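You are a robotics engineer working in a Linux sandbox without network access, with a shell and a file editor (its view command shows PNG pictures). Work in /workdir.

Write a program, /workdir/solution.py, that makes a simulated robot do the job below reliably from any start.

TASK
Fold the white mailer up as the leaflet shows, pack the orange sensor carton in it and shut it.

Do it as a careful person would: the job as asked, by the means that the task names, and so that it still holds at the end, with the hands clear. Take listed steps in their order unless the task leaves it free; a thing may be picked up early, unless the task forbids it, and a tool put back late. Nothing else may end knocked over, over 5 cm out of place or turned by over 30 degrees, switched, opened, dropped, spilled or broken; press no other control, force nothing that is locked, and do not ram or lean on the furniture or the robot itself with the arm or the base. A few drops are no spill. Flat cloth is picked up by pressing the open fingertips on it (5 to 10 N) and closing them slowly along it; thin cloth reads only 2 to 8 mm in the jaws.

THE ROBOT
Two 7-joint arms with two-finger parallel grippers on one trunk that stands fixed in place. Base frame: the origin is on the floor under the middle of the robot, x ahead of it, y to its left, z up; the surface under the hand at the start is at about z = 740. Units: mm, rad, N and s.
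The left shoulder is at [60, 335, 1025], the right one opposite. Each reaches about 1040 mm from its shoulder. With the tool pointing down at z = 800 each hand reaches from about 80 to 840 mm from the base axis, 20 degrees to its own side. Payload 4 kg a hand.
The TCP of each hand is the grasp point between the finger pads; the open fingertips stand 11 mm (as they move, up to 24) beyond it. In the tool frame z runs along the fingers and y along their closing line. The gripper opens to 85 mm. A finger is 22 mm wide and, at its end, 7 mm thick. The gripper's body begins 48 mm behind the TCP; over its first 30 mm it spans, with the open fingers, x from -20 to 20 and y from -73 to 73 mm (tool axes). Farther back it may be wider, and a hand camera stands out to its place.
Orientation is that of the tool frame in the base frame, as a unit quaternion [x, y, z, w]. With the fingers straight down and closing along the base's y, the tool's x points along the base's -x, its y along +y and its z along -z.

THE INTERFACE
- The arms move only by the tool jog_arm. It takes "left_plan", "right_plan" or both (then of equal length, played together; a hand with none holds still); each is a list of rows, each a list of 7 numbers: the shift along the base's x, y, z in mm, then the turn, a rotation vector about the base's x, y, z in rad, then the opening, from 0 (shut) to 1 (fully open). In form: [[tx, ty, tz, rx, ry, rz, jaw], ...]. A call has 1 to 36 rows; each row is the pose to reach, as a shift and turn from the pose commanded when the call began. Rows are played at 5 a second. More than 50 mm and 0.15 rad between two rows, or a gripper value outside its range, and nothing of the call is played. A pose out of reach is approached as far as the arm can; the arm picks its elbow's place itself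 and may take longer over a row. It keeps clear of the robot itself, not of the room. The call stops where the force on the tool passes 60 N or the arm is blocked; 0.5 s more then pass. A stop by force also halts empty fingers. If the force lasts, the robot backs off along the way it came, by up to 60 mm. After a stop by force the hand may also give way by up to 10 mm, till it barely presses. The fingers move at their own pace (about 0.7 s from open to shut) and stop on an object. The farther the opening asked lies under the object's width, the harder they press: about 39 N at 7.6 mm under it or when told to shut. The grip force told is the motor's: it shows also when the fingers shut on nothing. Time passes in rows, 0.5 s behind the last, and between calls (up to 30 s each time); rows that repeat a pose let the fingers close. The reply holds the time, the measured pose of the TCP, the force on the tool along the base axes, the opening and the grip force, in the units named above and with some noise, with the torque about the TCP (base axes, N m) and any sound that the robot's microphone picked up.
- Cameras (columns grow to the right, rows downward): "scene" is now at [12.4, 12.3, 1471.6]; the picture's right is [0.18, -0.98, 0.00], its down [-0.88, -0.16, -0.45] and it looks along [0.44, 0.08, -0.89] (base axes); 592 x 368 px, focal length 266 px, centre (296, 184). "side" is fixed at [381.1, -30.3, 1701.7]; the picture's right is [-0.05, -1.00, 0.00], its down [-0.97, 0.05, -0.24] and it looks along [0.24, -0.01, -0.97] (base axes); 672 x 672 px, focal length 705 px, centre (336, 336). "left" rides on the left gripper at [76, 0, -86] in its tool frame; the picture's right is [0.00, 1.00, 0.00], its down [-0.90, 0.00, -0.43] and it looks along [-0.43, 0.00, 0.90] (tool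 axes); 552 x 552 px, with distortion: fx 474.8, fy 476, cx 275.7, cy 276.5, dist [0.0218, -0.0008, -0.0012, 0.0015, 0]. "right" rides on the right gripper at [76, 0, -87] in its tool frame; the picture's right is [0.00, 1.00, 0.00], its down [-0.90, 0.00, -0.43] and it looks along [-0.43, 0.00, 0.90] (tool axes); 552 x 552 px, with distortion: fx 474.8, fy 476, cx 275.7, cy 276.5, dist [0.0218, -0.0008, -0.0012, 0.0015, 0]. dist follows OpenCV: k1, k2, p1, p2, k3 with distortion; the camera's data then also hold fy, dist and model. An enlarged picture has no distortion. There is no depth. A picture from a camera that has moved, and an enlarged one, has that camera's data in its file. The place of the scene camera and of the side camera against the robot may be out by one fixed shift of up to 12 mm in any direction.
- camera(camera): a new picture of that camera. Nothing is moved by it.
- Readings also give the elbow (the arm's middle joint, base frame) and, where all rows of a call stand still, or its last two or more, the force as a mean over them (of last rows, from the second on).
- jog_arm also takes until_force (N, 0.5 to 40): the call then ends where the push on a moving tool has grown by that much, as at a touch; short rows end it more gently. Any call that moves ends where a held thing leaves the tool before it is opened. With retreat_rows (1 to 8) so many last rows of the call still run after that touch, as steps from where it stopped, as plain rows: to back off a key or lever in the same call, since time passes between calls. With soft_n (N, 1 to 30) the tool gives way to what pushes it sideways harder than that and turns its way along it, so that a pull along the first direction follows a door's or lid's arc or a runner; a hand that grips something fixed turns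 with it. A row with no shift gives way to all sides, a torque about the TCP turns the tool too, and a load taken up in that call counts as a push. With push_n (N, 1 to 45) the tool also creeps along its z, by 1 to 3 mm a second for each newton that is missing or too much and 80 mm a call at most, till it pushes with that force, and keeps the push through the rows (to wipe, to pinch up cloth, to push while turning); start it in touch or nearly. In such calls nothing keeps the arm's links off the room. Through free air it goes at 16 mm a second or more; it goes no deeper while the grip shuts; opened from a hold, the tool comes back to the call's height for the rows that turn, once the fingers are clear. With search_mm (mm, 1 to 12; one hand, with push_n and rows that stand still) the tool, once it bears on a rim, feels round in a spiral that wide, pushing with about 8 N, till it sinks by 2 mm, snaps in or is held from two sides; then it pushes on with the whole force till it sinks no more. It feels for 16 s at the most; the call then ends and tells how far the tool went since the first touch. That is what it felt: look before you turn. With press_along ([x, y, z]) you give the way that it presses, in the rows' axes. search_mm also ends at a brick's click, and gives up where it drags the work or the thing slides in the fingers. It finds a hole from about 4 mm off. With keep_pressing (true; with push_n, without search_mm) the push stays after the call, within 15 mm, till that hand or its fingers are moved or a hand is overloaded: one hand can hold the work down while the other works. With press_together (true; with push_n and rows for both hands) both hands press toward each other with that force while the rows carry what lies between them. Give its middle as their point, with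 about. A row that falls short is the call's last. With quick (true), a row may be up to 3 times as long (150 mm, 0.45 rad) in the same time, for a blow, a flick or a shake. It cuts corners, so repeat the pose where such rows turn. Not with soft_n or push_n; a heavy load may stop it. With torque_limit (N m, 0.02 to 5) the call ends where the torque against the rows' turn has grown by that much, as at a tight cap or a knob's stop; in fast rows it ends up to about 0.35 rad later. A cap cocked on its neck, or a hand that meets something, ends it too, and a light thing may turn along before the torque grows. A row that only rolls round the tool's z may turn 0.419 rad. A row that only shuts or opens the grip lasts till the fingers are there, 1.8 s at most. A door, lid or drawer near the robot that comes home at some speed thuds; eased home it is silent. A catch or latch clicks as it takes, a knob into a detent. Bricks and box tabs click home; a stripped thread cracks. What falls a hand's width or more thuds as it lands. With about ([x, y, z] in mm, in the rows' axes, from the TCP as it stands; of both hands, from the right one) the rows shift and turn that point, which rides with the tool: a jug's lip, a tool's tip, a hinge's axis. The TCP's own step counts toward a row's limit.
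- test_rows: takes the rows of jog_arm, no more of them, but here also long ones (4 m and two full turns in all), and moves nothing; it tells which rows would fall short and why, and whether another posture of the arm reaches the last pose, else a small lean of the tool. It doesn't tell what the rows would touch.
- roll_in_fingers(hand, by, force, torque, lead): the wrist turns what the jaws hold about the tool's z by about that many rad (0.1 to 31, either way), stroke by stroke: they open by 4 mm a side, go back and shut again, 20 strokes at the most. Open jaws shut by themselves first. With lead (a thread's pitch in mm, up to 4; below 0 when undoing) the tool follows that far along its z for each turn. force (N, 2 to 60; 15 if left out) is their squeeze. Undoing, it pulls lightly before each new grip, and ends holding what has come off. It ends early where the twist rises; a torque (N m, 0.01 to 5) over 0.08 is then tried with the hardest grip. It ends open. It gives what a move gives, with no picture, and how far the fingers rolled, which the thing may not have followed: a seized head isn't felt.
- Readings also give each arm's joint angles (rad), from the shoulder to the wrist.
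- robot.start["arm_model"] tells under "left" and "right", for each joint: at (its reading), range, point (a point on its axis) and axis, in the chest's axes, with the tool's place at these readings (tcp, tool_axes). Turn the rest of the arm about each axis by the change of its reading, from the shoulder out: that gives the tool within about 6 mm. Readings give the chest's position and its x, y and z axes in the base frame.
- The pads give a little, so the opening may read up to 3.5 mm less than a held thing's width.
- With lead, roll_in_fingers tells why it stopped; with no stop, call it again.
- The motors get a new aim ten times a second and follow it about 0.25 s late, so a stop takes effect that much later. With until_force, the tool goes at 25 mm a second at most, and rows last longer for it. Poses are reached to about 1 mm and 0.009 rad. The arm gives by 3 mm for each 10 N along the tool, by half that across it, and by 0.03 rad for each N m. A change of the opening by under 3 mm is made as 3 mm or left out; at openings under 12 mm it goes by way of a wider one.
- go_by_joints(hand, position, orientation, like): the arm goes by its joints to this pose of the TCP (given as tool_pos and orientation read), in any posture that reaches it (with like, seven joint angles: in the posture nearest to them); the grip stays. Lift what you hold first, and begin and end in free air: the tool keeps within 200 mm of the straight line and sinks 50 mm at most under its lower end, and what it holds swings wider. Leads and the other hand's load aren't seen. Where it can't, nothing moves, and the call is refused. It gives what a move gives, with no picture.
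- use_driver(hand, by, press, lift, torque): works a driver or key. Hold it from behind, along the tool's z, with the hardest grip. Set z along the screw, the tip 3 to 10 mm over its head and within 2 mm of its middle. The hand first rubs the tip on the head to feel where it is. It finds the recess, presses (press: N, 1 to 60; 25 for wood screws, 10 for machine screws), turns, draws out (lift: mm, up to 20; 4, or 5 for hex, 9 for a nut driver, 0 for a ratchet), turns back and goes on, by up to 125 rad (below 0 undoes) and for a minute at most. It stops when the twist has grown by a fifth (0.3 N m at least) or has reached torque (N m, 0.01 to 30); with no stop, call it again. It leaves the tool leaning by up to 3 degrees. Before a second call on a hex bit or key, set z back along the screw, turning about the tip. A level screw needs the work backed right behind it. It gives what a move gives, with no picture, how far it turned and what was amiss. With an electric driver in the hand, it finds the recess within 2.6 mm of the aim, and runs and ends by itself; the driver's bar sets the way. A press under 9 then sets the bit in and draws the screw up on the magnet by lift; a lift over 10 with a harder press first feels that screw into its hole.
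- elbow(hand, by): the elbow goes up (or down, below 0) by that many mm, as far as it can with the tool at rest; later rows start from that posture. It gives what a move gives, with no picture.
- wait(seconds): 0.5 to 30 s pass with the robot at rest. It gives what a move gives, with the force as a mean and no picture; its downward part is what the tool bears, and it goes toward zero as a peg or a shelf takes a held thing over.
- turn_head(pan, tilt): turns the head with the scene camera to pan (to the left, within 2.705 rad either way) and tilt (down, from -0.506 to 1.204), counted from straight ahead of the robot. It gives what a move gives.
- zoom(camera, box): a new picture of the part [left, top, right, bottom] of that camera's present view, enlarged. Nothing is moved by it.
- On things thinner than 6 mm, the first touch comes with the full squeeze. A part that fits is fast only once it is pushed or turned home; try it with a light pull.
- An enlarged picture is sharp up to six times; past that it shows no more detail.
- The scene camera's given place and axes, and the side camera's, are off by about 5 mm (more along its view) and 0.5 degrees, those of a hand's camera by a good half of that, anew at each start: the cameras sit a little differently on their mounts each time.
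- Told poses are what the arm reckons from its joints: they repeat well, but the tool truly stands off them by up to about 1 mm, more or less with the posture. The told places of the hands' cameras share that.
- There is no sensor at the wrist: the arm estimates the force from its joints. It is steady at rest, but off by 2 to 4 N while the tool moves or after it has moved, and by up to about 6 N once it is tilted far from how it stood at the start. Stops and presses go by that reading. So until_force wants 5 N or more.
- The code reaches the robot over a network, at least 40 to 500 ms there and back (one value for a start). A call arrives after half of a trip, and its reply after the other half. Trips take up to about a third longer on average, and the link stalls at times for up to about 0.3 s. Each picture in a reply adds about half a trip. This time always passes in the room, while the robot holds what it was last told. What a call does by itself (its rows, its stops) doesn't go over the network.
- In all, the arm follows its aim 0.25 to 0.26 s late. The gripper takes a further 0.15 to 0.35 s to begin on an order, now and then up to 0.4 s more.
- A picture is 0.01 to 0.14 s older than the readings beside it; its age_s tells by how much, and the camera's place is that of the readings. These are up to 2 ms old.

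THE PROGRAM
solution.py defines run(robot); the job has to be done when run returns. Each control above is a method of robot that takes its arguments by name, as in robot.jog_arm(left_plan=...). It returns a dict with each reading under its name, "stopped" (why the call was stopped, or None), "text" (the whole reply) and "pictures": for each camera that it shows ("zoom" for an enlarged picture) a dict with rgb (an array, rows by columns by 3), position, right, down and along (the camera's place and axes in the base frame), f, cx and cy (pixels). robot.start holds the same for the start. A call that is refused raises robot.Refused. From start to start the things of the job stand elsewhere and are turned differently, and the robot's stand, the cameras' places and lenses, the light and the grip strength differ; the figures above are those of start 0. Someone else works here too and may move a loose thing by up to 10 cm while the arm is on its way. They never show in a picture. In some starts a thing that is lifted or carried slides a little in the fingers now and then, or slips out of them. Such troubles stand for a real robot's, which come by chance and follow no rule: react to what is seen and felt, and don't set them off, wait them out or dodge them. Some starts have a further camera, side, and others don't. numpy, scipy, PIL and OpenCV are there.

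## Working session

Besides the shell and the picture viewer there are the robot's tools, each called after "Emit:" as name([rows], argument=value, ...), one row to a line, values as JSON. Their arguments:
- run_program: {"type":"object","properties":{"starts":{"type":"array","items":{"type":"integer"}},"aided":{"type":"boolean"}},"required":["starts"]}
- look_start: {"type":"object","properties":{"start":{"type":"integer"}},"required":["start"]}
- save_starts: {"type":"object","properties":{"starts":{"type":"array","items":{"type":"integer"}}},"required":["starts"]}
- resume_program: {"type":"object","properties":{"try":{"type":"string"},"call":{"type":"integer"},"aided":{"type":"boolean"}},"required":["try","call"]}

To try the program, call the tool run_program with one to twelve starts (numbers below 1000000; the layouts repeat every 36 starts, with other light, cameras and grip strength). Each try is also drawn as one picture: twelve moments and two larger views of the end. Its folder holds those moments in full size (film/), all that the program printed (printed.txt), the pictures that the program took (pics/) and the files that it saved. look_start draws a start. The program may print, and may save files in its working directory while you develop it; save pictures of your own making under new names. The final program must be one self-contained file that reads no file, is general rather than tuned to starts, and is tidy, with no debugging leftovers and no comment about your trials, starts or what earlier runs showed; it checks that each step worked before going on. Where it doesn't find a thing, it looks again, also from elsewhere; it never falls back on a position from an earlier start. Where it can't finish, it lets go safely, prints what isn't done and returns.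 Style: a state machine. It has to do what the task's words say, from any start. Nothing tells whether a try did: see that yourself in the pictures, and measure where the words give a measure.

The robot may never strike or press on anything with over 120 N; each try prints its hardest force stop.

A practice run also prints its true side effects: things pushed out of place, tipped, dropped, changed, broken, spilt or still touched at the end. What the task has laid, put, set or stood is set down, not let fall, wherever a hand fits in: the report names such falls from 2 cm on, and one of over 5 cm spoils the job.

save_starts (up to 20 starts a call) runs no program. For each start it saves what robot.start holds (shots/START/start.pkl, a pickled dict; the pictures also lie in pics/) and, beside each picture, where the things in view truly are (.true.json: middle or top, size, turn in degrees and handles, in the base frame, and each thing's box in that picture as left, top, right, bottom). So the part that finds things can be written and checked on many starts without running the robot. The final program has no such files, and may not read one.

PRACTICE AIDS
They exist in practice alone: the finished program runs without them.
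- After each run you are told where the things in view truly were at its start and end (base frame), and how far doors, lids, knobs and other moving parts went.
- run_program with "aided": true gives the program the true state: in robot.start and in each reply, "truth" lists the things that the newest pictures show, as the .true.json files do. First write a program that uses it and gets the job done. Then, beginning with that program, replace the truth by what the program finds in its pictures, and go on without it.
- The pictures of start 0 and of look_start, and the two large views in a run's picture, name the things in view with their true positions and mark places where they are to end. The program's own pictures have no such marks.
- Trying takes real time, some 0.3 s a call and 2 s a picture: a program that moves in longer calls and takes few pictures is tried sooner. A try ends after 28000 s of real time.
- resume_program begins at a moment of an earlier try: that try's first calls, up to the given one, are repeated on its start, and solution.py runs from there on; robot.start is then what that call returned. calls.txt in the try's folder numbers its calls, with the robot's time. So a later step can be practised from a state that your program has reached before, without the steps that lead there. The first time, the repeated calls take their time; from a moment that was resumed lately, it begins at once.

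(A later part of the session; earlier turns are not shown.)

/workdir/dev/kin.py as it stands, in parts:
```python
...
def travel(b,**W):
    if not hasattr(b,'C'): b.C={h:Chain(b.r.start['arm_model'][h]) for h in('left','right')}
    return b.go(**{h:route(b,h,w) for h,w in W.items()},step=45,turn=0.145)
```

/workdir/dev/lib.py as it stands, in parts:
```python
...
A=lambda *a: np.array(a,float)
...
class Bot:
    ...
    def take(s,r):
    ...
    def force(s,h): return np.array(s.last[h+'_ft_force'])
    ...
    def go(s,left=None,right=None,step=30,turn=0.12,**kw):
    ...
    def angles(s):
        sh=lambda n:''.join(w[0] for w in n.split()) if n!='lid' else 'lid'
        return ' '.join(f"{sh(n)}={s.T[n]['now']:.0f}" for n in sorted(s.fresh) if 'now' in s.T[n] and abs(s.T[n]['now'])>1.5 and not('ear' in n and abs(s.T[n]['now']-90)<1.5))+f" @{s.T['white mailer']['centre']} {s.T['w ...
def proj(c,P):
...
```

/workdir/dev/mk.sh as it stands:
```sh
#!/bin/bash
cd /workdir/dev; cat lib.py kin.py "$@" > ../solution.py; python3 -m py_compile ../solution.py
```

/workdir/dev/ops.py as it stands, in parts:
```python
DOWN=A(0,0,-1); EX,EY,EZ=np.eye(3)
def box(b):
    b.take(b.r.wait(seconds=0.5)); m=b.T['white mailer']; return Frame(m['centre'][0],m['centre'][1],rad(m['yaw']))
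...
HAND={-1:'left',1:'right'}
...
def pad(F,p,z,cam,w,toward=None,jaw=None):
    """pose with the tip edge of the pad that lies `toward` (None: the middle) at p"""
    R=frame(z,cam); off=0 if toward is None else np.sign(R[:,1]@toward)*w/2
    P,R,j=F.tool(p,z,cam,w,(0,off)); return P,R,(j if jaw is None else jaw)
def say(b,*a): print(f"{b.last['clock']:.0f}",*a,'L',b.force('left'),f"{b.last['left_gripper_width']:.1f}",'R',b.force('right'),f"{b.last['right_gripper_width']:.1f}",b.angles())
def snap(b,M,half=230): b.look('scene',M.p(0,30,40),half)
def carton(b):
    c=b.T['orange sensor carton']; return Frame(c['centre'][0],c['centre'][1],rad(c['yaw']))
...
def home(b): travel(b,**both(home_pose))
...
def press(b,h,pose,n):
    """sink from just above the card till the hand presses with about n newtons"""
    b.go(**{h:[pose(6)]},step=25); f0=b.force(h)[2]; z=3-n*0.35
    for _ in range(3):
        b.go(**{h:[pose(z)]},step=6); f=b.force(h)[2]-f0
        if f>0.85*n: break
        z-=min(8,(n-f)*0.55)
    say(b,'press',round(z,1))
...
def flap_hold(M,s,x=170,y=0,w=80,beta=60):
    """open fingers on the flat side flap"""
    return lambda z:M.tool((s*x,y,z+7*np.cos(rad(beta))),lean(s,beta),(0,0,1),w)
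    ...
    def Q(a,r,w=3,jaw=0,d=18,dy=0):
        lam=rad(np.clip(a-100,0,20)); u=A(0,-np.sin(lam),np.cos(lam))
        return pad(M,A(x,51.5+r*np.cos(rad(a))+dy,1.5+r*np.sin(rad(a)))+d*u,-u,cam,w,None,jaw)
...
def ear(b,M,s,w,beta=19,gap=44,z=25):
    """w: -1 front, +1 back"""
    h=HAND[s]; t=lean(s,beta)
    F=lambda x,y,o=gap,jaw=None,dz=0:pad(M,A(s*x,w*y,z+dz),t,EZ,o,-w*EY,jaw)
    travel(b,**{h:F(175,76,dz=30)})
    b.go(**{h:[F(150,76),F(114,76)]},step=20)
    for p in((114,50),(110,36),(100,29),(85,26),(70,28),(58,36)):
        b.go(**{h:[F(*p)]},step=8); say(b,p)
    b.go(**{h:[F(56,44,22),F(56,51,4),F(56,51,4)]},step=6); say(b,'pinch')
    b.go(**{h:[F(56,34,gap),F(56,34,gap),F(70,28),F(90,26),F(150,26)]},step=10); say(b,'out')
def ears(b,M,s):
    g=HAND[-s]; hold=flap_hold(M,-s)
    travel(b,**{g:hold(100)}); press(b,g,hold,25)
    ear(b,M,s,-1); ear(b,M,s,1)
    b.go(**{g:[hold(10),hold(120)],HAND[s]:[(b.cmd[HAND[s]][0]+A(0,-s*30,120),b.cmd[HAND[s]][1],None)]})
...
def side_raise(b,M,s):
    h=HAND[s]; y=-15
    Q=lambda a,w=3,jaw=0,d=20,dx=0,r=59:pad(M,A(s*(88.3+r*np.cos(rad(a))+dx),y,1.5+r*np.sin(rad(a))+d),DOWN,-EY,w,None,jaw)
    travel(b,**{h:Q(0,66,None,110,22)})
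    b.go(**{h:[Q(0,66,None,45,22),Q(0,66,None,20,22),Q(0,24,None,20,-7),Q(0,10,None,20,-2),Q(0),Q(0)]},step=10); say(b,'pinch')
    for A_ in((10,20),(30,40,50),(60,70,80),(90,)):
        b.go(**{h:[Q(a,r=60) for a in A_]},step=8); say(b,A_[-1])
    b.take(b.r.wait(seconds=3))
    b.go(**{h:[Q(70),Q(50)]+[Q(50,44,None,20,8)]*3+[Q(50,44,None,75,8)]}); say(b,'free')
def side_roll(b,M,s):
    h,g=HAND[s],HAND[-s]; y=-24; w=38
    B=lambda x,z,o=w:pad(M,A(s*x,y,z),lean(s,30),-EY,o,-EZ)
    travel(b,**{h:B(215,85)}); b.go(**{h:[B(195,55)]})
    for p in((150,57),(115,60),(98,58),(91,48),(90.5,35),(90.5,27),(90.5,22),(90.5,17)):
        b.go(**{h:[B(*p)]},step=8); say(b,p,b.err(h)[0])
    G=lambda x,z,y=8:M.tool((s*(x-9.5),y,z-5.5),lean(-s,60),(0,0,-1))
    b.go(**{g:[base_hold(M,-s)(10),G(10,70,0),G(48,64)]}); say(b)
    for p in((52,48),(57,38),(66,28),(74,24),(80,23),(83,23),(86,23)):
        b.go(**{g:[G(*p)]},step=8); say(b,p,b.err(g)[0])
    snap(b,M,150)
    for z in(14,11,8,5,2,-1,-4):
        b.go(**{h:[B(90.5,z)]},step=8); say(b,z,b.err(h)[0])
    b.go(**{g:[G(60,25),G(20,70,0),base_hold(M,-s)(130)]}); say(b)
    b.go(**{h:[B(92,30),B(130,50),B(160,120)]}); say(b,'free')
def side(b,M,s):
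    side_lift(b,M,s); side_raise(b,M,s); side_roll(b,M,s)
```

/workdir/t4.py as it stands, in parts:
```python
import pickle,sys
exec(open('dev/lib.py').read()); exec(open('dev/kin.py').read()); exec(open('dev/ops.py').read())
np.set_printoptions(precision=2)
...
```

Emit:
resume_program(try="runs/028_start0", call=157, aided=true)

```text
start 0: the program ran to its end; ended at 372 s after 27 calls; force stops 0; side effects: mailer is still touched; picture: runs/038_start0/film.png
truly, at the start (base frame, mm): white mailer middle [540.0, -113.0, 741.0], turned -163.0 degrees; orange sensor carton middle [610.0, 83.0, 754.0], turned -105.0 degrees; white mailer inside top [541.0, -116.0, 743.0], turned -163.0 degrees; white mailer left front ear middle [621.0, -8.0, 741.0], turned to -0.0 degrees (shut 90.0, open 0.0); white mailer front wall middle [518.0, -37.0, 741.0], turned to 0.0 degrees (shut 90.0, open 0.0); white mailer right lid wing middle [492.0, -291.0, 741.0], turned to 0.0 degrees (shut 90.0, open 0.0); white mailer right back ear middle [460.0, -218.0, 741.0], turned to 0.0 degrees (shut 90.0, open 0.0); white mailer lid middle [585.0, -263.0, 741.0], turned to -0.0 degrees (shut 90.0, open 0.0); white mailer back wall middle [563.0, -188.0, 741.0], turned to -0.0 degrees (shut 90.0, open 0.0); white mailer right outer wall middle [429.0, -146.0, 741.0], turned to -0.0 degrees (shut 90.0, open 0.0); white mailer right front ear middle [415.0, -69.0, 741.0], turned to -0.0 degrees (shut 90.0, open 0.0); white mailer right wall top middle [399.0, -155.0, 741.0], turned to -0.0 degrees (shut 90.0, open 0.0); white mailer tuck flap middle [606.0, -333.0, 741.0], turned to -0.0 degrees (shut 90.0, open 0.0); white mailer right inner wall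 middle [371.0, -163.0, 741.0], turned to -0.0 degrees (shut 90.0, open 0.0); white mailer left outer wall middle [651.0, -79.0, 741.0], turned to -0.0 degrees (shut 90.0, open 0.0); white mailer left wall top middle [681.0, -71.0, 741.0], turned to -0.0 degrees (shut 90.0, open 0.0)
truly, at the end (base frame, mm): white mailer middle [443.0, -105.0, 741.0], turned -92.0 degrees; orange sensor carton middle [720.0, 170.0, 754.0], turned -90.0 degrees; white mailer inside top [447.0, -105.0, 743.0], turned -92.0 degrees; white mailer left front ear middle [411.0, -19.0, 772.0], turned to 89.7 degrees (shut 90.0, open 0.0); white mailer left back ear middle [481.0, -21.0, 772.0], turned to 89.8 degrees (shut 90.0, open 0.0); white mailer front wall middle [386.0, -103.0, 768.0], turned to 78.3 degrees (shut 90.0, open 0.0); white mailer left outer wall middle [447.0, 11.0, 742.0], turned to 0.9 degrees (shut 90.0, open 0.0); white mailer right inner wall middle [440.0, -200.0, 801.0], turned to 66.8 degrees (shut 90.0, open 0.0); white mailer back wall middle [500.0, -107.0, 769.0], turned to 78.4 degrees (shut 90.0, open 0.0); white mailer right lid wing middle [506.0, -204.0, 846.0], turned to 0.0 degrees (shut 90.0, open 0.0); white mailer right wall top middle [440.0, -226.0, 789.0], turned to 40.8 degrees (shut 90.0, open 0.0); white mailer left wall top middle [448.0, 42.0, 742.0], turned to -0.4 degrees (shut 90.0, open 0.0); white mailer right front ear middle [406.0, -190.0, 772.0], turned to 86.6 degrees (shut 90.0, open 0.0); white mailer right outer wall middle [440.0, -210.0, 764.0], turned to 53.3 degrees (shut 90.0, open 0.0); white mailer right back ear middle [475.0, -192.0, 772.0], turned to 86.7 degrees (shut 90.0, open 0.0); white mailer lid middle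 [509.0, -107.0, 845.0], turned to 8.3 degrees (shut 90.0, open 0.0)
truly, parts that move: white mailer left front ear turns from 90 (shut) to 0 (open) degrees: -0 at the start, -0 to 89.7 on the way, 89.7 at the end; white mailer front wall turns from 90 (shut) to 0 (open) degrees: 0 at the start, 0 to 79.2 on the way, 78.3 at the end; white mailer right lid wing turns from 90 (shut) to 0 (open) degrees: 0 at the start, 0 to 0 on the way, 0 at the end; white mailer right back ear turns from 90 (shut) to 0 (open) degrees: 0 at the start, 0 to 134.8 on the way, 86.7 at the end; white mailer lid turns from 90 (shut) to 0 (open) degrees: -0 at the start, -0 to 8.3 on the way, 8.3 at the end; white mailer back wall turns from 90 (shut) to 0 (open) degrees: -0 at the start, -0 to 79.3 on the way, 78.4 at the end; white mailer right outer wall turns from 90 (shut) to 0 (open) degrees: -0 at the start, -0 to 97.3 on the way, 53.3 at the end; white mailer right front ear turns from 90 (shut) to 0 (open) degrees: -0 at the start, -0 to 133.4 on the way, 86.6 at the end
(77, 62) [-1.9 -4.9  6.9] 0.0 bw=79 fw=79  rbe=127 rfe=126 riw=58 row=96 rwt=15 
(75, 57) [-2.4 -3.5 13.3] 0.0 bw=77 fw=77  rbe=135 rfe=133 riw=61 row=97 rwt=25 
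(80, 57) [-1.2  0.9 12.5] 0.0 bw=76 fw=76  rbe=115 rfe=113 riw=60 row=95 rwt=26 
(85, 56) [-2.2  1.8 16.1] 0.0 bw=76 fw=76  rfe=92 riw=61 row=90 rwt=33 
(85, 53) [-2.3 -0.1 16.2] 0.0 bw=76 fw=76  riw=46 row=88 rwt=56 
(84, 50) [-4.4 -0.3 23. ] 0.0 bw=76 fw=76  rfe=92 riw=35 row=87 rwt=73 
(83, 47) [-4.3 -0.9 27.1] 0.0 bw=76 fw=76  rbe=96 rfe=96 riw=34 row=89 rwt=72 
free [ 0.2  0.1 -0.1] 0.0 bw=77 fw=77  riw=28 rwt=41 
(150, 62) [-0.8 -0.9  1.1] 44.1 bw=77 fw=77  riw=28 row=53 rwt=41 
(125, 72) [ 0.2 -2.1  0. ] 44.1 bw=77 fw=77  riw=28 row=53 rwt=41 
(100, 78) [-0.5 -1.3  0.3] 44.1 bw=77 fw=77  riw=28 row=63 rwt=42 
(80, 76) [-1.6 -0.4  0.3] 44.1 bw=77 fw=77  riw=31 row=75 rwt=45 
(64, 68) [-1.1 -1.3  2.7] 44.1 bw=77 fw=77  riw=36 row=83 rwt=49 
(56, 56) [-0.2 -0.8  2.2] 44.1 bw=77 fw=77  riw=44 row=89 rwt=56 
(54, 42) [ 0.6 -0.2  3.8] 44.1 bw=77 fw=77  riw=57 row=88 rwt=64 
(56, 28) [-1.3  0.2  3.9] 44.4 bw=77 fw=77  riw=72 row=88 rwt=66 
(61, 26, 30) [-0.3 -1.9  1.5] 29.3 bw=77 fw=77  riw=85 row=89 rwt=63 
(71, 24, 20) [-0.8 -0.8  6.2] 21.2 bw=77 fw=77  riw=100 row=89 rwt=59 
(77, 22, 14) [-1.1  2.4  5.7] 16.8 bw=77 fw=77  riw=109 row=89 rwt=58 
(80, 22, 10, 0) [ 0.2 -1.8  4. ] 9.3 bw=78 fw=78  riw=121 row=90 rwt=58 
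14 [-0.1  2.2  2.1] 14.8 bw=78 fw=78  riw=119 row=90 rwt=50 
30 [-1.4  0.2  2.2] 29.6 bw=78 fw=78  riw=108 row=89 rwt=53 
free [-1.   0.4 -0.5] 29.6 bw=78 fw=78  rbe=87 rfe=87 riw=67 row=53 rwt=41
```

```bash
cd /workdir
grep -E " (137|141|145|held|free) " runs/025_start0/printed.txt | cut -c1-170; echo; grep -E " (120|130|140|145|150|155|held|85|free) " runs/026_start0/printed.txt | cut -c1-190; echo; cut -c1-200 runs/027_start0/printed.txt | awk '{$3="";print}' | sed 's/\[[^]]*\]//g' | head -24
```

```text
43 137 L [-1.7  6.4  3.7] 0.0 R [-2.6 -6.4 34.1] 0.0 fw=134 @[542.0, -114.0, 741.0] -164.0 t0
44 141 L [-2.2  7.4  4.3] 0.0 R [-2.5 -6.4 34. ] 0.0 fw=136 lfe=-3 rfe=-3 @[542.0, -114.0, 741.0] -164.0 t0
44 145 L [-4.8  8.6  6.4] 0.0 R [-2.4 -6.3 33.9] 0.0 fw=140 lfe=-9 rfe=-9 @[542.0, -114.0, 741.0] -164.0 t0
54 held L [-2.4  7.4  5.1] 0.0 R [-1.9 -6.1 33.7] 0.0 fw=140 lfe=-11 rfe=-11 @[543.0, -114.0, 741.0] -164.0 t0
58 free L [0.7 1.7 0.5] 0.0 R [-1.9 -5.8 33.7] 0.0 fw=83 @[543.0, -113.0, 741.0] -164.0 t0
78 free L [ 1.4  2.1 -0.4] 40.0 R [-0.7  0.3  0.7] 29.9 fw=83 @[439.0, -101.0, 742.0] -90.0 t0
129 free L [1.2 1.2 4.9] 0.0 R [ 0.3 -0.9  0. ] 60.0 fw=82 rbe=1 rlw=1 @[418.0, -105.0, 741.0] -91.0 t0

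112 free L [0.9 1.8 0.2] 0.0 R [ 0.  -0.2 -0.3] 0.0 fw=83 tf=43 @[439.0, -101.0, 742.0] -91.0 t0
142 120 L [-1.7  3.6 31.1] 83.2 R [-0.2  1.2  5.1] 2.9 bw=113 fw=83 liw=1 lwt=-1 lid=10 tf=-13 @[437.0, -102.0, 741.0] -91.0 t0
143 130 L [-1.9  3.5 30.9] 82.9 R [-0.3  2.9  6.2] 2.9 bw=124 fw=83 liw=1 lwt=-1 lid=9 tf=-23 @[437.0, -102.0, 741.0] -91.0 t0
144 140 L [-2.1  3.5 30.9] 82.9 R [-1.4  3.   6.7] 2.9 bw=135 fw=83 liw=1 lwt=-1 lid=8 tf=-33 @[438.0, -102.0, 741.0] -91.0 t0
146 145 L [-2.   3.4 30.9] 82.9 R [-0.4  1.4  5. ] 2.9 bw=137 fw=83 lbe=-2 liw=1 lwt=-1 lid=12 tf=-39 @[438.0, -102.0, 742.0] -91.0 t0
147 150 L [-1.9  3.5 31.1] 82.9 R [1.8 2.8 3.7] 2.9 bw=139 fw=83 lbe=-5 liw=1 lwt=-1 lid=17 tf=-45 @[438.0, -102.0, 742.0] -91.0 t0
148 155 L [-1.8  3.3 30.7] 82.9 R [1.9 2.  5.6] 2.9 bw=141 fw=83 lbe=-8 liw=1 lwt=-1 lid=22 tf=-51 @[438.0, -102.0, 742.0] -91.0 t0
158 held L [-1.9  3.5 31.2] 82.9 R [1.8 1.5 5.5] 2.9 bw=141 fw=82 lbe=-10 liw=1 lwt=-1 lid=21 tf=-51 @[438.0, -102.0, 742.0] -91.0 t0
160 85 L [-2.   3.2 30.8] 82.9 R [-2.1  1.2  6.4] 2.9 bw=78 fw=82 lbe=-1 liw=1 lid=11 rbe=-1 tf=1 @[438.0, -102.0, 742.0] -91.0 t0
163 free L [-1.8  3.3 30.9] 82.9 R [ 1.1 -0.1 -0.6] 50.5 bw=78 fw=82 lbe=-1 liw=1 lwt=-1 lid=9 rbe=-1 tf=-3 @[438.0, -102.0, 742.0] -91.0 t0

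180 press  L  82.4 R  30.4 bw=78 fw=82 lbe=-1 liw=1 lid=9 tf=-3 @ -91.0 t0
186 (114,  L  82.4 R  44.4 fw=92 lbe=-1 liw=1 rbe=-1 rfe=18 @ -90.0 t0
187 (110,  L  82.4 R  44.4 fw=94 lbe=-1 liw=1 rbe=-1 rfe=38 @ -90.0 t0
188 (100,  L  82.4 R  44.4 fw=92 lbe=-1 liw=1 rbe=-1 rfe=64 @ -90.0 t0
189 (85,  L  82.4 R  44.4 fw=90 lbe=-1 liw=1 rbe=-1 rfe=100 @ -90.0 t0
190 (70,  L  82.4 R  44.4 fw=86 lbe=-1 liw=1 rbe=-1 rfe=128 @ -90.0 t0
192 (58,  L  82.4 R  44.4 bw=78 fw=78 lbe=-1 liw=1 rbe=-1 rfe=148 @ -90.0 t0
193 pinch   82.4 R  7.2 bw=78 fw=88 lbe=-1 liw=1 low=-1 rbe=-1 rfe=172 @ -91.0 t0
196 out   82.4 R  44.4 fw=80 lbe=-1 liw=1 rbe=-1 rfe=90 @ -92.0 t0
212 (114,  L  82.4 R  44.4 bw=95 lbe=-1 liw=1 rbe=18 rfe=90 @ -91.0 t0
213 (110,  L  82.4 R  44.1 bw=96 lbe=-1 liw=1 lwt=-1 rbe=38 rfe=90 riw=1 row=-2 rwt=1 @ -91.0 t0
214 (100,  L  82.4 R  44.4 bw=94 lbe=-1 liw=1 lwt=-1 rbe=64 rfe=90 riw=1 row=-2 rwt=1 @ -91.0 t0
215 (85,  L  82.4 R  44.4 bw=93 lbe=-1 liw=1 lwt=-1 rbe=100 rfe=90 riw=1 row=-2 rwt=1 @ -91.0 t0
216 (70,  L  82.4 R  44.4 bw=87 lbe=-1 liw=1 lwt=-1 lid=9 rbe=127 rfe=90 riw=1 rwt=1 @ -91.0 t0
217 (58,  L  82.4 R  44.4 bw=79 lbe=-1 liw=1 lwt=-1 lid=9 rbe=146 rfe=90 riw=1 rwt=1 @ -91.0 t0
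218 pinch   82.4 R  7.2 bw=88 lbe=-1 liw=1 lid=8 rbe=172 rfe=90 riw=1 rwt=1 @ -91.0 t0
222 out   82.4 R  44.4 bw=78 lbe=-1 liw=1 rbe=90 rfe=90 riw=1 rwt=1 @ -91.0 t0
(left the  5 9
230 L  1.5 0.3] 29.6 R  30.4 lid=8 rbe=90 rfe=90 riw=1 rwt=1 tf=-3 @ -91.0 t0
238 press  L  29.6 R  80.3 bw=78 fw=80 lid=8 rbe=90 rfe=90 tf=-3 @ -91.0 t0
244 (114,  L  44.4 R  82.9 fw=92 lbe=-1 lfe=20 rbe=90 rfe=90 @ -91.0 t0
246 (110,  L  44.4 R  82.9 fw=93 lbe=-1 lfe=40 rbe=90 rfe=90 @ -91.0 t0
246 (100,  L  44.4 R  82.9 fw=93 lbe=-1 lfe=64 rbe=90 rfe=90 @ -91.0 t0
248 (85,  L  44.4 R  82.9 fw=91 lbe=-1 lfe=99 rbe=90 rfe=90 @ -91.0 t0
```

```bash
cd /workdir; python3 - <<'E'
s=open('dev/ops.py').read()
s=s.replace('''def say(b,*a): print(f"{b.last['clock']:.0f}",*a,'L',b.force('left'),f"{b.last['left_gripper_width']:.1f}",'R',b.force('right'),f"{b.last['right_gripper_width']:.1f}",b.angles())''',
'''def say(b,*a):
    F=lambda h:h[0].upper()+'(%.0f %.0f %.0f|%.1f)'%(*b.force(h),b.last[h+'_gripper_width'])
    print(f"{b.last['clock']:.0f}",*a,F('left'),F('right'),b.angles())''')
s+='''
def overfold(b,M,s,w,top=162):
    h=HAND[s]; x=s*28; tilt=rad(15); t=A(0,-w*np.sin(tilt),-np.cos(tilt)); cam=w*EY
    def S(y,z):
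        P,R,j=pad(M,A(x,w*y,z),t,cam,0); return P+R[:,0]*11,R,j
    T=lambda a,r=44:S(51.5+r*np.cos(rad(a))+1.5*np.sin(rad(a)),1.5+r*np.sin(rad(a))-1.5*np.cos(rad(a)))
    if w>0: travel(b,**{h:S(150,250)}); b.go(**{h:[S(150,40)]})
    else: travel(b,**{h:S(110,120)}); b.go(**{h:[S(110,28)]})
    b.go(**{h:[S(75,38)]+[T(a) for a in(90,105,120,135)]},step=10); say(b,135)
    for a in(145,152,157,top): b.go(**{h:[T(a)]},step=8); say(b,a)
    b.take(b.r.wait(seconds=10)); say(b,'held')
    b.go(**{h:[T(a) for a in(150,135,120,105,90)]+([S(140,45),S(140,250)] if w>0 else [S(75,44),S(85,120)])},step=15); say(b,'free')
'''
open('dev/ops.py','w').write(s)
s=open('dev/lib.py').read()
s=s.replace('''f" @{s.T['white mailer']['centre']} {s.T['white mailer']['yaw']} t{s.T['white mailer']['tilt']}"''',
'''" @%.0f,%.0f,%.0f %.0f t%.0f"%(*s.T['white mailer']['centre'],s.T['white mailer']['yaw'],s.T['white mailer']['tilt'])''')
open('dev/lib.py','w').write(s)
E
cat > dev/e4.py <<'E'
def run(robot):
    b=Bot(robot); M=box(b); s=1; g=HAND[-s]; hold=flap_hold(M,-s)
    travel(b,**{g:hold(100)}); press(b,g,hold,28)
    overfold(b,M,s,1); overfold(b,M,s,-1)
    b.go(**{g:[hold(10),hold(120)]}); home(b); b.take(b.r.wait(seconds=10)); say(b,'end')
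E
dev/mk.sh ops.py e4.py; tail -3 runs/026_start0/calls.txt
```

```text
74 169.4 s jog_arm
75 170.5 s wait
76 170.7 s zoom
```

Emit:
resume_program(try="runs/026_start0", call=75, aided=true)

```text
start 0: the program ran to its end; ended at 258 s after 29 calls; force stops 0; side effects: none; picture: runs/039_start0/film.png
truly, at the start (base frame, mm): white mailer middle [540.0, -113.0, 741.0], turned -163.0 degrees; orange sensor carton middle [610.0, 83.0, 754.0], turned -105.0 degrees; white mailer inside top [541.0, -116.0, 743.0], turned -163.0 degrees; white mailer left front ear middle [621.0, -8.0, 741.0], turned to -0.0 degrees (shut 90.0, open 0.0); white mailer front wall middle [518.0, -37.0, 741.0], turned to 0.0 degrees (shut 90.0, open 0.0); white mailer right lid wing middle [492.0, -291.0, 741.0], turned to 0.0 degrees (shut 90.0, open 0.0); white mailer right back ear middle [460.0, -218.0, 741.0], turned to 0.0 degrees (shut 90.0, open 0.0); white mailer lid middle [585.0, -263.0, 741.0], turned to -0.0 degrees (shut 90.0, open 0.0); white mailer back wall middle [563.0, -188.0, 741.0], turned to -0.0 degrees (shut 90.0, open 0.0); white mailer right outer wall middle [429.0, -146.0, 741.0], turned to -0.0 degrees (shut 90.0, open 0.0); white mailer right front ear middle [415.0, -69.0, 741.0], turned to -0.0 degrees (shut 90.0, open 0.0); white mailer right wall top middle [399.0, -155.0, 741.0], turned to -0.0 degrees (shut 90.0, open 0.0); white mailer tuck flap middle [606.0, -333.0, 741.0], turned to -0.0 degrees (shut 90.0, open 0.0); white mailer right inner wall middle [371.0, -163.0, 741.0], turned to -0.0 degrees (shut 90.0, open 0.0); white mailer left outer wall middle [651.0, -79.0, 741.0], turned to -0.0 degrees (shut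 90.0, open 0.0); white mailer left wall top middle [681.0, -71.0, 741.0], turned to -0.0 degrees (shut 90.0, open 0.0)
truly, at the end (base frame, mm): white mailer middle [457.0, -100.0, 741.0], turned -86.0 degrees; orange sensor carton middle [720.0, 170.0, 754.0], turned -90.0 degrees; white mailer inside top [461.0, -99.0, 743.0], turned -86.0 degrees; white mailer right lid wing middle [485.0, -195.0, 840.0], turned to 0.0 degrees (shut 90.0, open 0.0); white mailer tuck flap middle [440.0, -101.0, 902.0], turned to 2.1 degrees (shut 90.0, open 0.0); white mailer right inner wall middle [470.0, -276.0, 742.0], turned to -0.0 degrees (shut 90.0, open 0.0); white mailer right front ear middle [389.0, -212.0, 751.0], turned to 0.0 degrees (shut 90.0, open 0.0); white mailer left lid wing middle [471.0, -2.0, 840.0], turned to 0.0 degrees (shut 90.0, open 0.0); white mailer right wall top middle [468.0, -246.0, 742.0], turned to 0.0 degrees (shut 90.0, open 0.0); white mailer right outer wall middle [465.0, -215.0, 742.0], turned to 0.2 degrees (shut 90.0, open 0.0); white mailer right back ear middle [522.0, -201.0, 768.0], turned to -22.3 degrees (shut 90.0, open 0.0); white mailer left inner wall middle [444.0, 77.0, 742.0], turned to 0.5 degrees (shut 90.0, open 0.0); white mailer lid middle [478.0, -98.0, 839.0], turned to 26.5 degrees (shut 90.0, open 0.0); blue patch lead middle [512.0, -463.0, 742.0]; white mailer left wall top middle [446.0, 47.0, 742.0], turned to -0.6 degrees (shut 90.0, open 0.0); white mailer left back ear middle [507.0, 10.0, 768.0], turned to -22.3 degrees (shut 90.0, open 0.0)
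truly, parts that move: white mailer left front ear turns from 90 (shut) to 0 (open) degrees: -0 at the start, -0.4 to -0 on the way, 0 at the end; white mailer front wall turns from 90 (shut) to 0 (open) degrees: 0 at the start, 0 to 82.4 on the way, 20.3 at the end; white mailer right lid wing turns from 90 (shut) to 0 (open) degrees: 0 at the start, 0 to 0.1 on the way, 0 at the end; white mailer right back ear turns from 90 (shut) to 0 (open) degrees: 0 at the start, -45.7 to 0 on the way, -22.3 at the end; white mailer lid turns from 90 (shut) to 0 (open) degrees: -0 at the start, -0 to 47.3 on the way, 26.5 at the end; white mailer back wall turns from 90 (shut) to 0 (open) degrees: -0 at the start, -0 to 152.7 on the way, 94.4 at the end; white mailer right outer wall turns from 90 (shut) to 0 (open) degrees: -0 at the start, -0 to 0.4 on the way, 0.2 at the end; white mailer right front ear turns from 90 (shut) to 0 (open) degrees: -0 at the start, -0.4 to -0 on the way, 0 at the end
180 press -9.7 L(-2 4 28|82.9) R(1 0 1|30.4) bw=78 fw=82 lid=9 tf=-3 @438,-102,742 -91 t0
192 135 L(-1 3 27|82.9) R(3 1 2|0.0) bw=134 fw=82 lid=9 @439,-102,742 -91 t0
193 145 L(-1 3 27|82.9) R(6 -1 9|0.0) bw=138 fw=82 lbe=-3 lid=9 rbe=-3 @439,-102,741 -91 t0
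194 152 L(-1 3 27|82.9) R(7 -1 14|0.0) bw=141 fw=82 lbe=-8 lid=9 rbe=-8 @439,-102,741 -91 t0
194 157 L(-1 3 27|82.9) R(6 -1 19|0.0) bw=144 fw=82 lbe=-13 lid=9 rbe=-13 @439,-102,741 -91 t0
195 162 L(-1 3 27|82.9) R(6 -2 23|0.0) bw=146 fw=82 lbe=-19 lid=9 rbe=-19 @439,-102,741 -91 t0
206 held L(-1 3 27|82.9) R(4 -1 16|0.0) bw=153 fw=76 lbe=-46 lid=3 rbe=-46 @438,-102,741 -91 t0
212 free L(-2 4 27|82.9) R(-0 -1 1|0.0) bw=92 fw=76 lbe=-22 lid=7 rbe=-22 tf=-3 @438,-102,742 -91 t0
223 135 L(-0 2 27|82.9) R(-4 1 8|0.0) bw=147 fw=23 lbe=-28 lid=36 @455,-100,742 -86 t0
224 145 L(-0 2 26|82.9) R(-4 1 7|0.0) bw=148 fw=13 lbe=-29 lid=40 tf=-2 @455,-100,742 -86 t0
225 152 L(-0 2 26|82.9) R(-5 -1 6|0.0) bw=148 fw=3 lbe=-30 lid=45 tf=-4 @455,-100,742 -86 t0
225 157 L(-0 2 26|82.9) R(-8 -2 9|0.0) bw=148 lbe=-30 lid=47 tf=-10 @455,-100,742 -86 t0
226 162 L(0 2 26|82.9) R(-12 -2 17|0.0) bw=148 lbe=-30 lid=47 tf=-15 @456,-100,741 -86 t0
237 held L(0 2 26|82.9) R(-11 -2 17|0.0) bw=148 lbe=-31 lid=47 tf=-15 @456,-100,741 -86 t0
240 free L(-0 2 27|82.9) R(-0 0 1|0.0) bw=121 fw=20 lbe=-22 lid=31 @456,-100,742 -86 t0
  (left the tool) 2 5
258 end L(1 0 -0|29.9) R(-1 0 1|29.9) lbe=-22 lid=26 rbe=-22 tf=2 @457,-100,741 -86 t0
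```

```bash
cd /workdir
python3 - <<'E'
s=open('dev/ops.py').read()
s=s.replace("else: travel(b,**{h:S(110,120)}); b.go(**{h:[S(110,28)]})","else: travel(b,**{h:S(110,250)}); b.go(**{h:[S(110,28)]})")
s=s.replace("travel(b,**{h:F(175,76,dz=30)})\n    b.go(**{h:[F(150,76),F(114,76)]},step=20)","travel(b,**{h:F(175,84,dz=30)})\n    b.go(**{h:[F(150,84),F(114,84)]},step=20)")
s=s.replace("""    for p in((114,50),(110,36),(100,29),(85,26),(70,28),(58,36)):
        b.go(**{h:[F(*p)]},step=8); say(b,p)
""","""    b.go(**{h:[F(*p) for p in((114,50),(110,36),(100,29),(85,26),(70,28),(58,36))]},step=8)
""")
s=s.replace("""        b.go(**{h:[Q(a,r=60) for a in A_]},step=8); say(b,A_[-1])""","""        b.go(**{h:[Q(a,r=60) for a in A_]},step=8)""")
i=s.index('def side_roll'); j=s.index('def side(b')
s=s[:i]+'''def side_ridge(b,M,s):
    h=HAND[s]; y=-12
    C=lambda x,z:pad(M,A(s*x,y,z),DOWN,-EY,0)
    b.go(**{h:[C(175,125),C(175,68),C(110,68),C(88,68),C(82,66)]})
    for p in((77,62),(75,57),(80,56),(84,54),(84,51),(83,48)):
        b.go(**{h:[C(*p)]},step=8); say(b,p)
    b.take(b.r.wait(seconds=4))
    b.go(**{h:[C(84,58),C(95,70),C(130,90),C(160,125)]},step=12); say(b,'free')
def side_roll(b,M,s):
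    h=HAND[s]; y=-12
    F=lambda x,z,o=44,jaw=None:pad(M,A(s*x,y,z),DOWN,-EY,o,-s*EX,jaw)
    b.go(**{h:[F(185,125),F(185,60)]})
    b.go(**{h:[F(*p) for p in((150,62),(125,72),(100,78),(80,76),(64,68),(56,56),(54,42),(56,28))]},step=8); say(b)
    for p in((61,26,30),(71,24,20),(77,22,14),(80,22,10,0)):
        r=b.go(**{h:[F(*p),F(*p)]},step=8); say(b,p)
    b.go(**{h:[F(78,22,14)]*3}); say(b,'14')
    b.go(**{h:[F(70,22,30)]*3+[F(70,110,30)]}); say(b,'free')
'''+s[j:]
s=s.replace("side_raise(b,M,s); side_roll(b,M,s)","side_raise(b,M,s); side_ridge(b,M,s); side_roll(b,M,s)")
open('dev/ops.py','w').write(s)
E
cat > dev/e4.py <<'E'
def run(robot):
    b=Bot(robot); M=box(b); s=1; g=HAND[-s]; hold=flap_hold(M,-s)
    travel(b,**{g:hold(100)}); press(b,g,hold,28)
    overfold(b,M,s,1); overfold(b,M,s,-1)
    b.go(**{g:[hold(10),hold(120)]}); home(b); M=box(b)
    ears(b,M,1); home(b); M=box(b); ears(b,M,-1); home(b); M=box(b); say(b,'ears')
    side(b,M,1)
E
dev/mk.sh ops.py e4.py
```

```text
(no output)
```

Emit:
resume_program(try="runs/026_start0", call=75, aided=true)

```text
start 0: the program ran to its end; ended at 412 s after 102 calls; force stops 0; side effects: mailer is still touched; picture: runs/040_start0/film.png
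truly, at the start (base frame, mm): white mailer middle [540.0, -113.0, 741.0], turned -163.0 degrees; orange sensor carton middle [610.0, 83.0, 754.0], turned -105.0 degrees; white mailer inside top [541.0, -116.0, 743.0], turned -163.0 degrees; white mailer left front ear middle [621.0, -8.0, 741.0], turned to -0.0 degrees (shut 90.0, open 0.0); white mailer front wall middle [518.0, -37.0, 741.0], turned to 0.0 degrees (shut 90.0, open 0.0); white mailer right lid wing middle [492.0, -291.0, 741.0], turned to 0.0 degrees (shut 90.0, open 0.0); white mailer right back ear middle [460.0, -218.0, 741.0], turned to 0.0 degrees (shut 90.0, open 0.0); white mailer lid middle [585.0, -263.0, 741.0], turned to -0.0 degrees (shut 90.0, open 0.0); white mailer back wall middle [563.0, -188.0, 741.0], turned to -0.0 degrees (shut 90.0, open 0.0); white mailer right outer wall middle [429.0, -146.0, 741.0], turned to -0.0 degrees (shut 90.0, open 0.0); white mailer right front ear middle [415.0, -69.0, 741.0], turned to -0.0 degrees (shut 90.0, open 0.0); white mailer right wall top middle [399.0, -155.0, 741.0], turned to -0.0 degrees (shut 90.0, open 0.0); white mailer tuck flap middle [606.0, -333.0, 741.0], turned to -0.0 degrees (shut 90.0, open 0.0); white mailer right inner wall middle [371.0, -163.0, 741.0], turned to -0.0 degrees (shut 90.0, open 0.0); white mailer left outer wall middle [651.0, -79.0, 741.0], turned to -0.0 degrees (shut 90.0, open 0.0); white mailer left wall top middle [681.0, -71.0, 741.0], turned to -0.0 degrees (shut 90.0, open 0.0)
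truly, at the end (base frame, mm): white mailer middle [448.0, -131.0, 741.0], turned -90.0 degrees; orange sensor carton middle [720.0, 170.0, 754.0], turned -90.0 degrees; white mailer inside top [452.0, -131.0, 743.0], turned -90.0 degrees; white mailer front wall middle [396.0, -131.0, 769.0], turned to 90.3 degrees (shut 90.0, open 0.0); white mailer left outer wall middle [447.0, -15.0, 742.0], turned to 0.1 degrees (shut 90.0, open 0.0); white mailer right inner wall middle [448.0, -228.0, 801.0], turned to 59.6 degrees (shut 90.0, open 0.0); white mailer back wall middle [502.0, -131.0, 769.0], turned to 83.5 degrees (shut 90.0, open 0.0); white mailer left front ear middle [397.0, -24.0, 768.0], turned to 2.1 degrees (shut 90.0, open 0.0); white mailer right lid wing middle [505.0, -227.0, 847.0], turned to 0.0 degrees (shut 90.0, open 0.0); white mailer left back ear middle [505.0, -24.0, 767.0], turned to -9.9 degrees (shut 90.0, open 0.0); white mailer right wall top middle [448.0, -253.0, 788.0], turned to 47.8 degrees (shut 90.0, open 0.0); white mailer left wall top middle [447.0, 16.0, 742.0], turned to 0.9 degrees (shut 90.0, open 0.0); white mailer right front ear middle [419.0, -216.0, 767.0], turned to 89.3 degrees (shut 90.0, open 0.0); white mailer lid middle [505.0, -131.0, 846.0], turned to 7.1 degrees (shut 90.0, open 0.0); white mailer left lid wing middle [504.0, -34.0, 847.0], turned to 0.0 degrees (shut 90.0, open 0.0); white mailer right outer wall middle [448.0, -236.0, 763.0], turned to 51.2 degrees (shut 90.0, open 0.0)
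truly, parts that move: white mailer left front ear turns from 90 (shut) to 0 (open) degrees: -0 at the start, -47.2 to 2.6 on the way, 2.1 at the end; white mailer front wall turns from 90 (shut) to 0 (open) degrees: 0 at the start, 0 to 153.4 on the way, 90.3 at the end; white mailer right lid wing turns from 90 (shut) to 0 (open) degrees: 0 at the start, 0 to 0.1 on the way, 0 at the end; white mailer right back ear turns from 90 (shut) to 0 (open) degrees: 0 at the start, -42.6 to 172 on the way, 89.5 at the end; white mailer lid turns from 90 (shut) to 0 (open) degrees: -0 at the start, -0 to 9.4 on the way, 7.1 at the end; white mailer back wall turns from 90 (shut) to 0 (open) degrees: -0 at the start, -0 to 151.9 on the way, 83.5 at the end; white mailer right outer wall turns from 90 (shut) to 0 (open) degrees: -0 at the start, -0.4 to 91.1 on the way, 51.2 at the end; white mailer right front ear turns from 90 (shut) to 0 (open) degrees: -0 at the start, -47.2 to 172 on the way, 89.3 at the end
30.4) bw=82 fw=91 lbe=-10 lfe=2 lid=8 rfe=93 @446,-129,741 -90 t0
354 arc L(-5 10 29|0.0) R(-1 -10 2|30.4) bw=82 fw=91 lbe=-10 lfe=2 lid=8 rbe=92 rfe=93 riw=18 rwt=14 @446,-129,741 -90 t0
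356 arc L(-5 10 29|0.0) R(-1 -2 2|30.4) bw=82 fw=91 lbe=-10 lfe=2 lid=8 rbe=92 rfe=93 riw=81 rwt=12 @446,-129,741 -90 t0
358 off L(-5 10 29|0.0) R(-0 1 -1|30.4) bw=82 fw=91 lbe=-10 lfe=2 lid=8 rbe=92 rfe=93 riw=39 @446,-129,741 -90 t0
360 free L(-5 10 29|0.0) R(-1 0 1|30.4) bw=82 fw=91 lbe=-10 lfe=2 lid=8 rbe=92 rfe=93 riw=39 @447,-129,741 -90 t0
368 pinch L(-3 8 28|0.0) R(-2 -1 3|3.2) bw=82 fw=91 lbe=-10 lfe=2 lid=8 rbe=92 rfe=93 riw=78 row=2 rwt=10 @447,-130,741 -90 t0
379 free L(-3 8 28|0.0) R(-1 0 -1|44.1) bw=82 fw=91 lbe=-10 lfe=2 lid=8 rfe=93 riw=28 row=48 @447,-130,741 -90 t0
383 (77, 62) L(-3 7 27|0.0) R(-2 -6 7|0.0) bw=82 fw=91 lbe=-10 lfe=2 lid=8 rbe=96 rfe=108 riw=61 row=91 rwt=26 @447,-130,741 -90 t0
384 (75, 57) L(-3 7 28|0.0) R(-2 -4 10|0.0) bw=82 fw=91 lbe=-10 lfe=2 lid=8 rbe=96 rfe=108 riw=47 row=91 rwt=54 @447,-130,741 -90 t0
384 (80, 56) L(-2 7 28|0.0) R(-1 0 11|0.0) bw=82 fw=91 lbe=-10 lfe=2 lid=8 rbe=93 rfe=94 riw=45 row=88 rwt=64 @447,-130,741 -90 t0
385 (84, 54) L(-3 7 27|0.0) R(-2 1 12|0.0) bw=82 fw=91 lbe=-10 lfe=2 lid=8 rfe=93 riw=40 row=83 rwt=75 @447,-130,741 -90 t0
386 (84, 51) L(-2 7 27|0.0) R(-3 0 19|0.0) bw=83 fw=91 lbe=-10 lfe=2 lid=8 rfe=93 riw=34 row=84 rwt=78 @447,-130,741 -90 t0
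387 (83, 48) L(-2 7 27|0.0) R(-4 1 24|0.0) bw=83 fw=91 lbe=-10 lfe=2 lid=8 rbe=93 rfe=93 riw=30 row=84 rwt=80 @447,-130,741 -90 t0
394 free L(-3 7 28|0.0) R(-0 1 -1|0.0) bw=84 fw=90 lbe=-10 lfe=2 lid=7 rfe=93 riw=28 rwt=47 @447,-130,741 -90 t0
402 L(-2 7 27|0.0) R(-0 1 2|44.4) bw=84 fw=90 lbe=-10 lfe=2 lid=7 rfe=93 riw=61 row=87 rwt=79 @448,-130,741 -90 t0
403 (61, 26, 30) L(-2 7 27|0.0) R(-0 -1 2|29.9) bw=84 fw=90 lbe=-10 lfe=2 lid=7 rfe=93 riw=67 row=89 rwt=80 @448,-130,741 -90 t0
404 (71, 24, 20) L(-2 7 27|0.0) R(0 1 -0|20.3) bw=84 fw=90 lbe=-10 lfe=2 lid=7 riw=79 row=89 rwt=84 @448,-130,741 -90 t0
406 (77, 22, 14) L(-2 6 26|0.0) R(0 3 1|15.7) bw=84 fw=90 lbe=-10 lfe=2 lid=7 riw=93 row=89 rwt=77 @448,-130,741 -90 t0
408 (80, 22, 10, 0) L(-2 6 27|0.0) R(-0 1 5|9.3) bw=84 fw=90 lbe=-10 lfe=2 lid=7 riw=111 row=90 rwt=69 @448,-131,741 -90 t0
410 14 L(-2 6 27|0.0) R(1 2 1|14.8) bw=84 fw=90 lbe=-10 lfe=2 lid=7 riw=105 row=90 rwt=69 @448,-131,741 -90 t0
412 free L(-2 6 27|0.0) R(-0 0 -1|29.6) bw=84 fw=90 lbe=-10 lfe=2 lid=7 riw=60 row=51 rwt=48 @448,-131,741 -90 t0
```

```bash
cd /workdir; head -32 runs/040_start0/printed.txt | cut -c1-170
```

```text
180 press -9.7 L(-2 4 28|82.9) R(1 0 1|30.4) bw=78 fw=82 lid=9 tf=-3 @438,-102,742 -91 t0
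192 135 L(-1 3 27|82.9) R(2 0 2|0.0) bw=134 fw=82 lid=9 @439,-102,742 -91 t0
193 145 L(-1 3 27|82.9) R(6 -1 8|0.0) bw=138 fw=82 lbe=-3 lid=9 rbe=-3 @439,-102,741 -91 t0
194 152 L(-1 3 27|82.9) R(7 -1 14|0.0) bw=141 fw=82 lbe=-8 lid=9 rbe=-8 @439,-102,741 -91 t0
194 157 L(-1 3 27|82.9) R(7 -1 18|0.0) bw=144 fw=82 lbe=-13 lid=9 rbe=-13 @439,-102,741 -91 t0
195 162 L(-1 4 27|82.9) R(6 -1 22|0.0) bw=146 fw=82 lbe=-19 lid=9 rbe=-19 @439,-102,741 -91 t0
206 held L(-2 3 27|82.9) R(4 -1 16|0.0) bw=152 fw=78 lbe=-43 lid=4 rbe=-43 @438,-102,741 -91 t0
212 free L(-1 4 27|82.9) R(0 -0 1|0.0) bw=91 fw=77 lbe=-20 lid=7 rbe=-20 tf=-3 @438,-102,742 -91 t0
223 135 L(-1 3 27|82.9) R(-2 -0 4|0.0) bw=91 fw=132 lbe=-20 lid=7 rbe=-20 @439,-102,742 -91 t0
224 145 L(-1 3 27|82.9) R(-5 0 8|0.0) bw=91 fw=138 lbe=-20 lfe=-3 lid=7 rbe=-20 rfe=-3 @439,-102,741 -91 t0
225 152 L(-1 4 28|82.9) R(-6 -0 15|0.0) bw=91 fw=141 lbe=-20 lfe=-7 lid=7 rbe=-20 rfe=-7 @441,-102,741 -90 t0
226 157 L(-1 4 28|82.9) R(-7 -1 18|0.0) bw=91 fw=144 lbe=-20 lfe=-13 lid=7 rbe=-20 rfe=-13 @441,-102,741 -90 t0
227 162 L(-1 4 27|82.9) R(-8 -0 23|0.0) bw=91 fw=147 lbe=-20 lfe=-20 lid=7 rbe=-20 rfe=-20 @441,-102,741 -90 t0
237 held L(-1 4 28|82.9) R(-3 -0 12|0.0) bw=91 fw=153 lbe=-20 lfe=-47 lid=7 rbe=-20 rfe=-47 @441,-102,741 -90 t0
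241 free L(-1 4 28|82.9) R(0 -0 1|0.0) bw=91 fw=91 lbe=-20 lfe=-23 lid=7 rfe=-23 tf=-3 @441,-102,742 -90 t0
  (left the tool) 2 5
256 press -8.4 L(-2 2 26|82.9) R(-0 -0 -0|29.9) bw=91 fw=91 lbe=-20 lfe=-23 lid=7 rfe=-23 tf=-3 @441,-102,742 -90 t0
267 pinch L(-2 3 26|82.9) R(3 2 -2|7.2) fw=89 lbe=-20 lfe=-23 rbe=-20 rfe=172 @440,-102,742 -91 t0
270 out L(-2 3 26|82.9) R(1 1 -0|44.1) fw=84 lbe=-20 lfe=-23 rbe=-20 rfe=93 @440,-102,742 -91 t0
280 pinch L(-2 3 26|82.9) R(0 1 -1|7.2) bw=88 lbe=-20 lfe=-23 lid=8 rbe=172 rfe=93 @442,-102,742 -90 t0
283 out L(-2 3 26|82.9) R(1 0 -1|44.1) bw=83 lbe=-20 lfe=-23 rbe=93 rfe=93 @442,-102,742 -90 t0
  (left the tool) 5 9
300 press -8.2 L(-1 1 0|30.4) R(-1 2 28|82.9) bw=83 fw=84 lid=8 rbe=93 rfe=93 tf=-3 @442,-102,742 -90 t0
311 pinch L(-2 11 5|35.1) R(2 -4 10|83.5) fw=93 lbe=-20 lfe=3 low=-2 rbe=92 rfe=93 row=4 @439,-129,747 -87 t4
314 out L(-0 1 2|44.1) R(2 -3 9|83.5) fw=92 lbe=-20 lfe=2 rbe=92 rfe=93 @441,-129,742 -88 t0
323 pinch L(0 1 3|3.2) R(2 -2 9|83.5) bw=90 lfe=2 rbe=92 rfe=93 @445,-129,742 -89 t0
326 out L(-0 0 2|44.1) R(2 -2 9|83.5) fw=91 lbe=-10 lfe=2 rbe=92 rfe=93 @446,-129,742 -90 t0
  (left the tool) 4 9
334 ears L(0 1 -2|29.9) R(-1 0 -1|30.4) bw=90 fw=91 lid=8 rbe=92 rfe=93 tf=-3 @446,-129,741 -90 t0
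348 press -13.2 L(-5 10 29|0.0) R(-0 -0 2|30.4) bw=82 fw=91 lbe=-10 lfe=2 lid=8 rbe=92 rfe=93 @446,-129,741 -90 t0
352 push 7.0 12.1 L(-5 10 29|0.0) R(-1 -12 3|30.4) bw=82 fw=91 lbe=-10 lfe=2 lid=8 rfe=93 @446,-129,741 -90 t0
354 arc L(-5 10 29|0.0) R(-1 -10 2|30.4) bw=82 fw=91 lbe=-10 lfe=2 lid=8 rbe=92 rfe=93 riw=18 rwt=14 @446,-129,741 -90 t0
```

```bash
cd /workdir
grep -nE " (39[3-9]|40[0-9])\." runs/040_start0/calls.txt
cat > dev/e4.py <<'E'
def run(robot):
    b=Bot(robot); M=box(b); s=1; h=HAND[s]; y=-12
    F=lambda x,z,o=44,jaw=None:pad(M,A(s*x,y,z),DOWN,-EY,o,-s*EX,jaw)
    for p in((76,24,13),(78,23,13),(80,22,13),(82,21,13),(84,19,13),(86,16,13),(86,10,13),(82,10,13)):
        r=b.go(**{h:[F(*p),F(*p)]},step=8); say(b,p)
    b.go(**{h:[F(70,22,30)]*3+[F(70,110,30)]}); say(b,'free')
E
dev/mk.sh ops.py e4.py
```

```text
169:169 394.4 s jog_arm
170:170 396.1 s jog_arm
171:171 401.7 s jog_arm
172:172 402.8 s jog_arm
173:173 404.3 s jog_arm
174:174 405.9 s jog_arm
175:175 407.5 s jog_arm
176:176 409.6 s jog_arm
```

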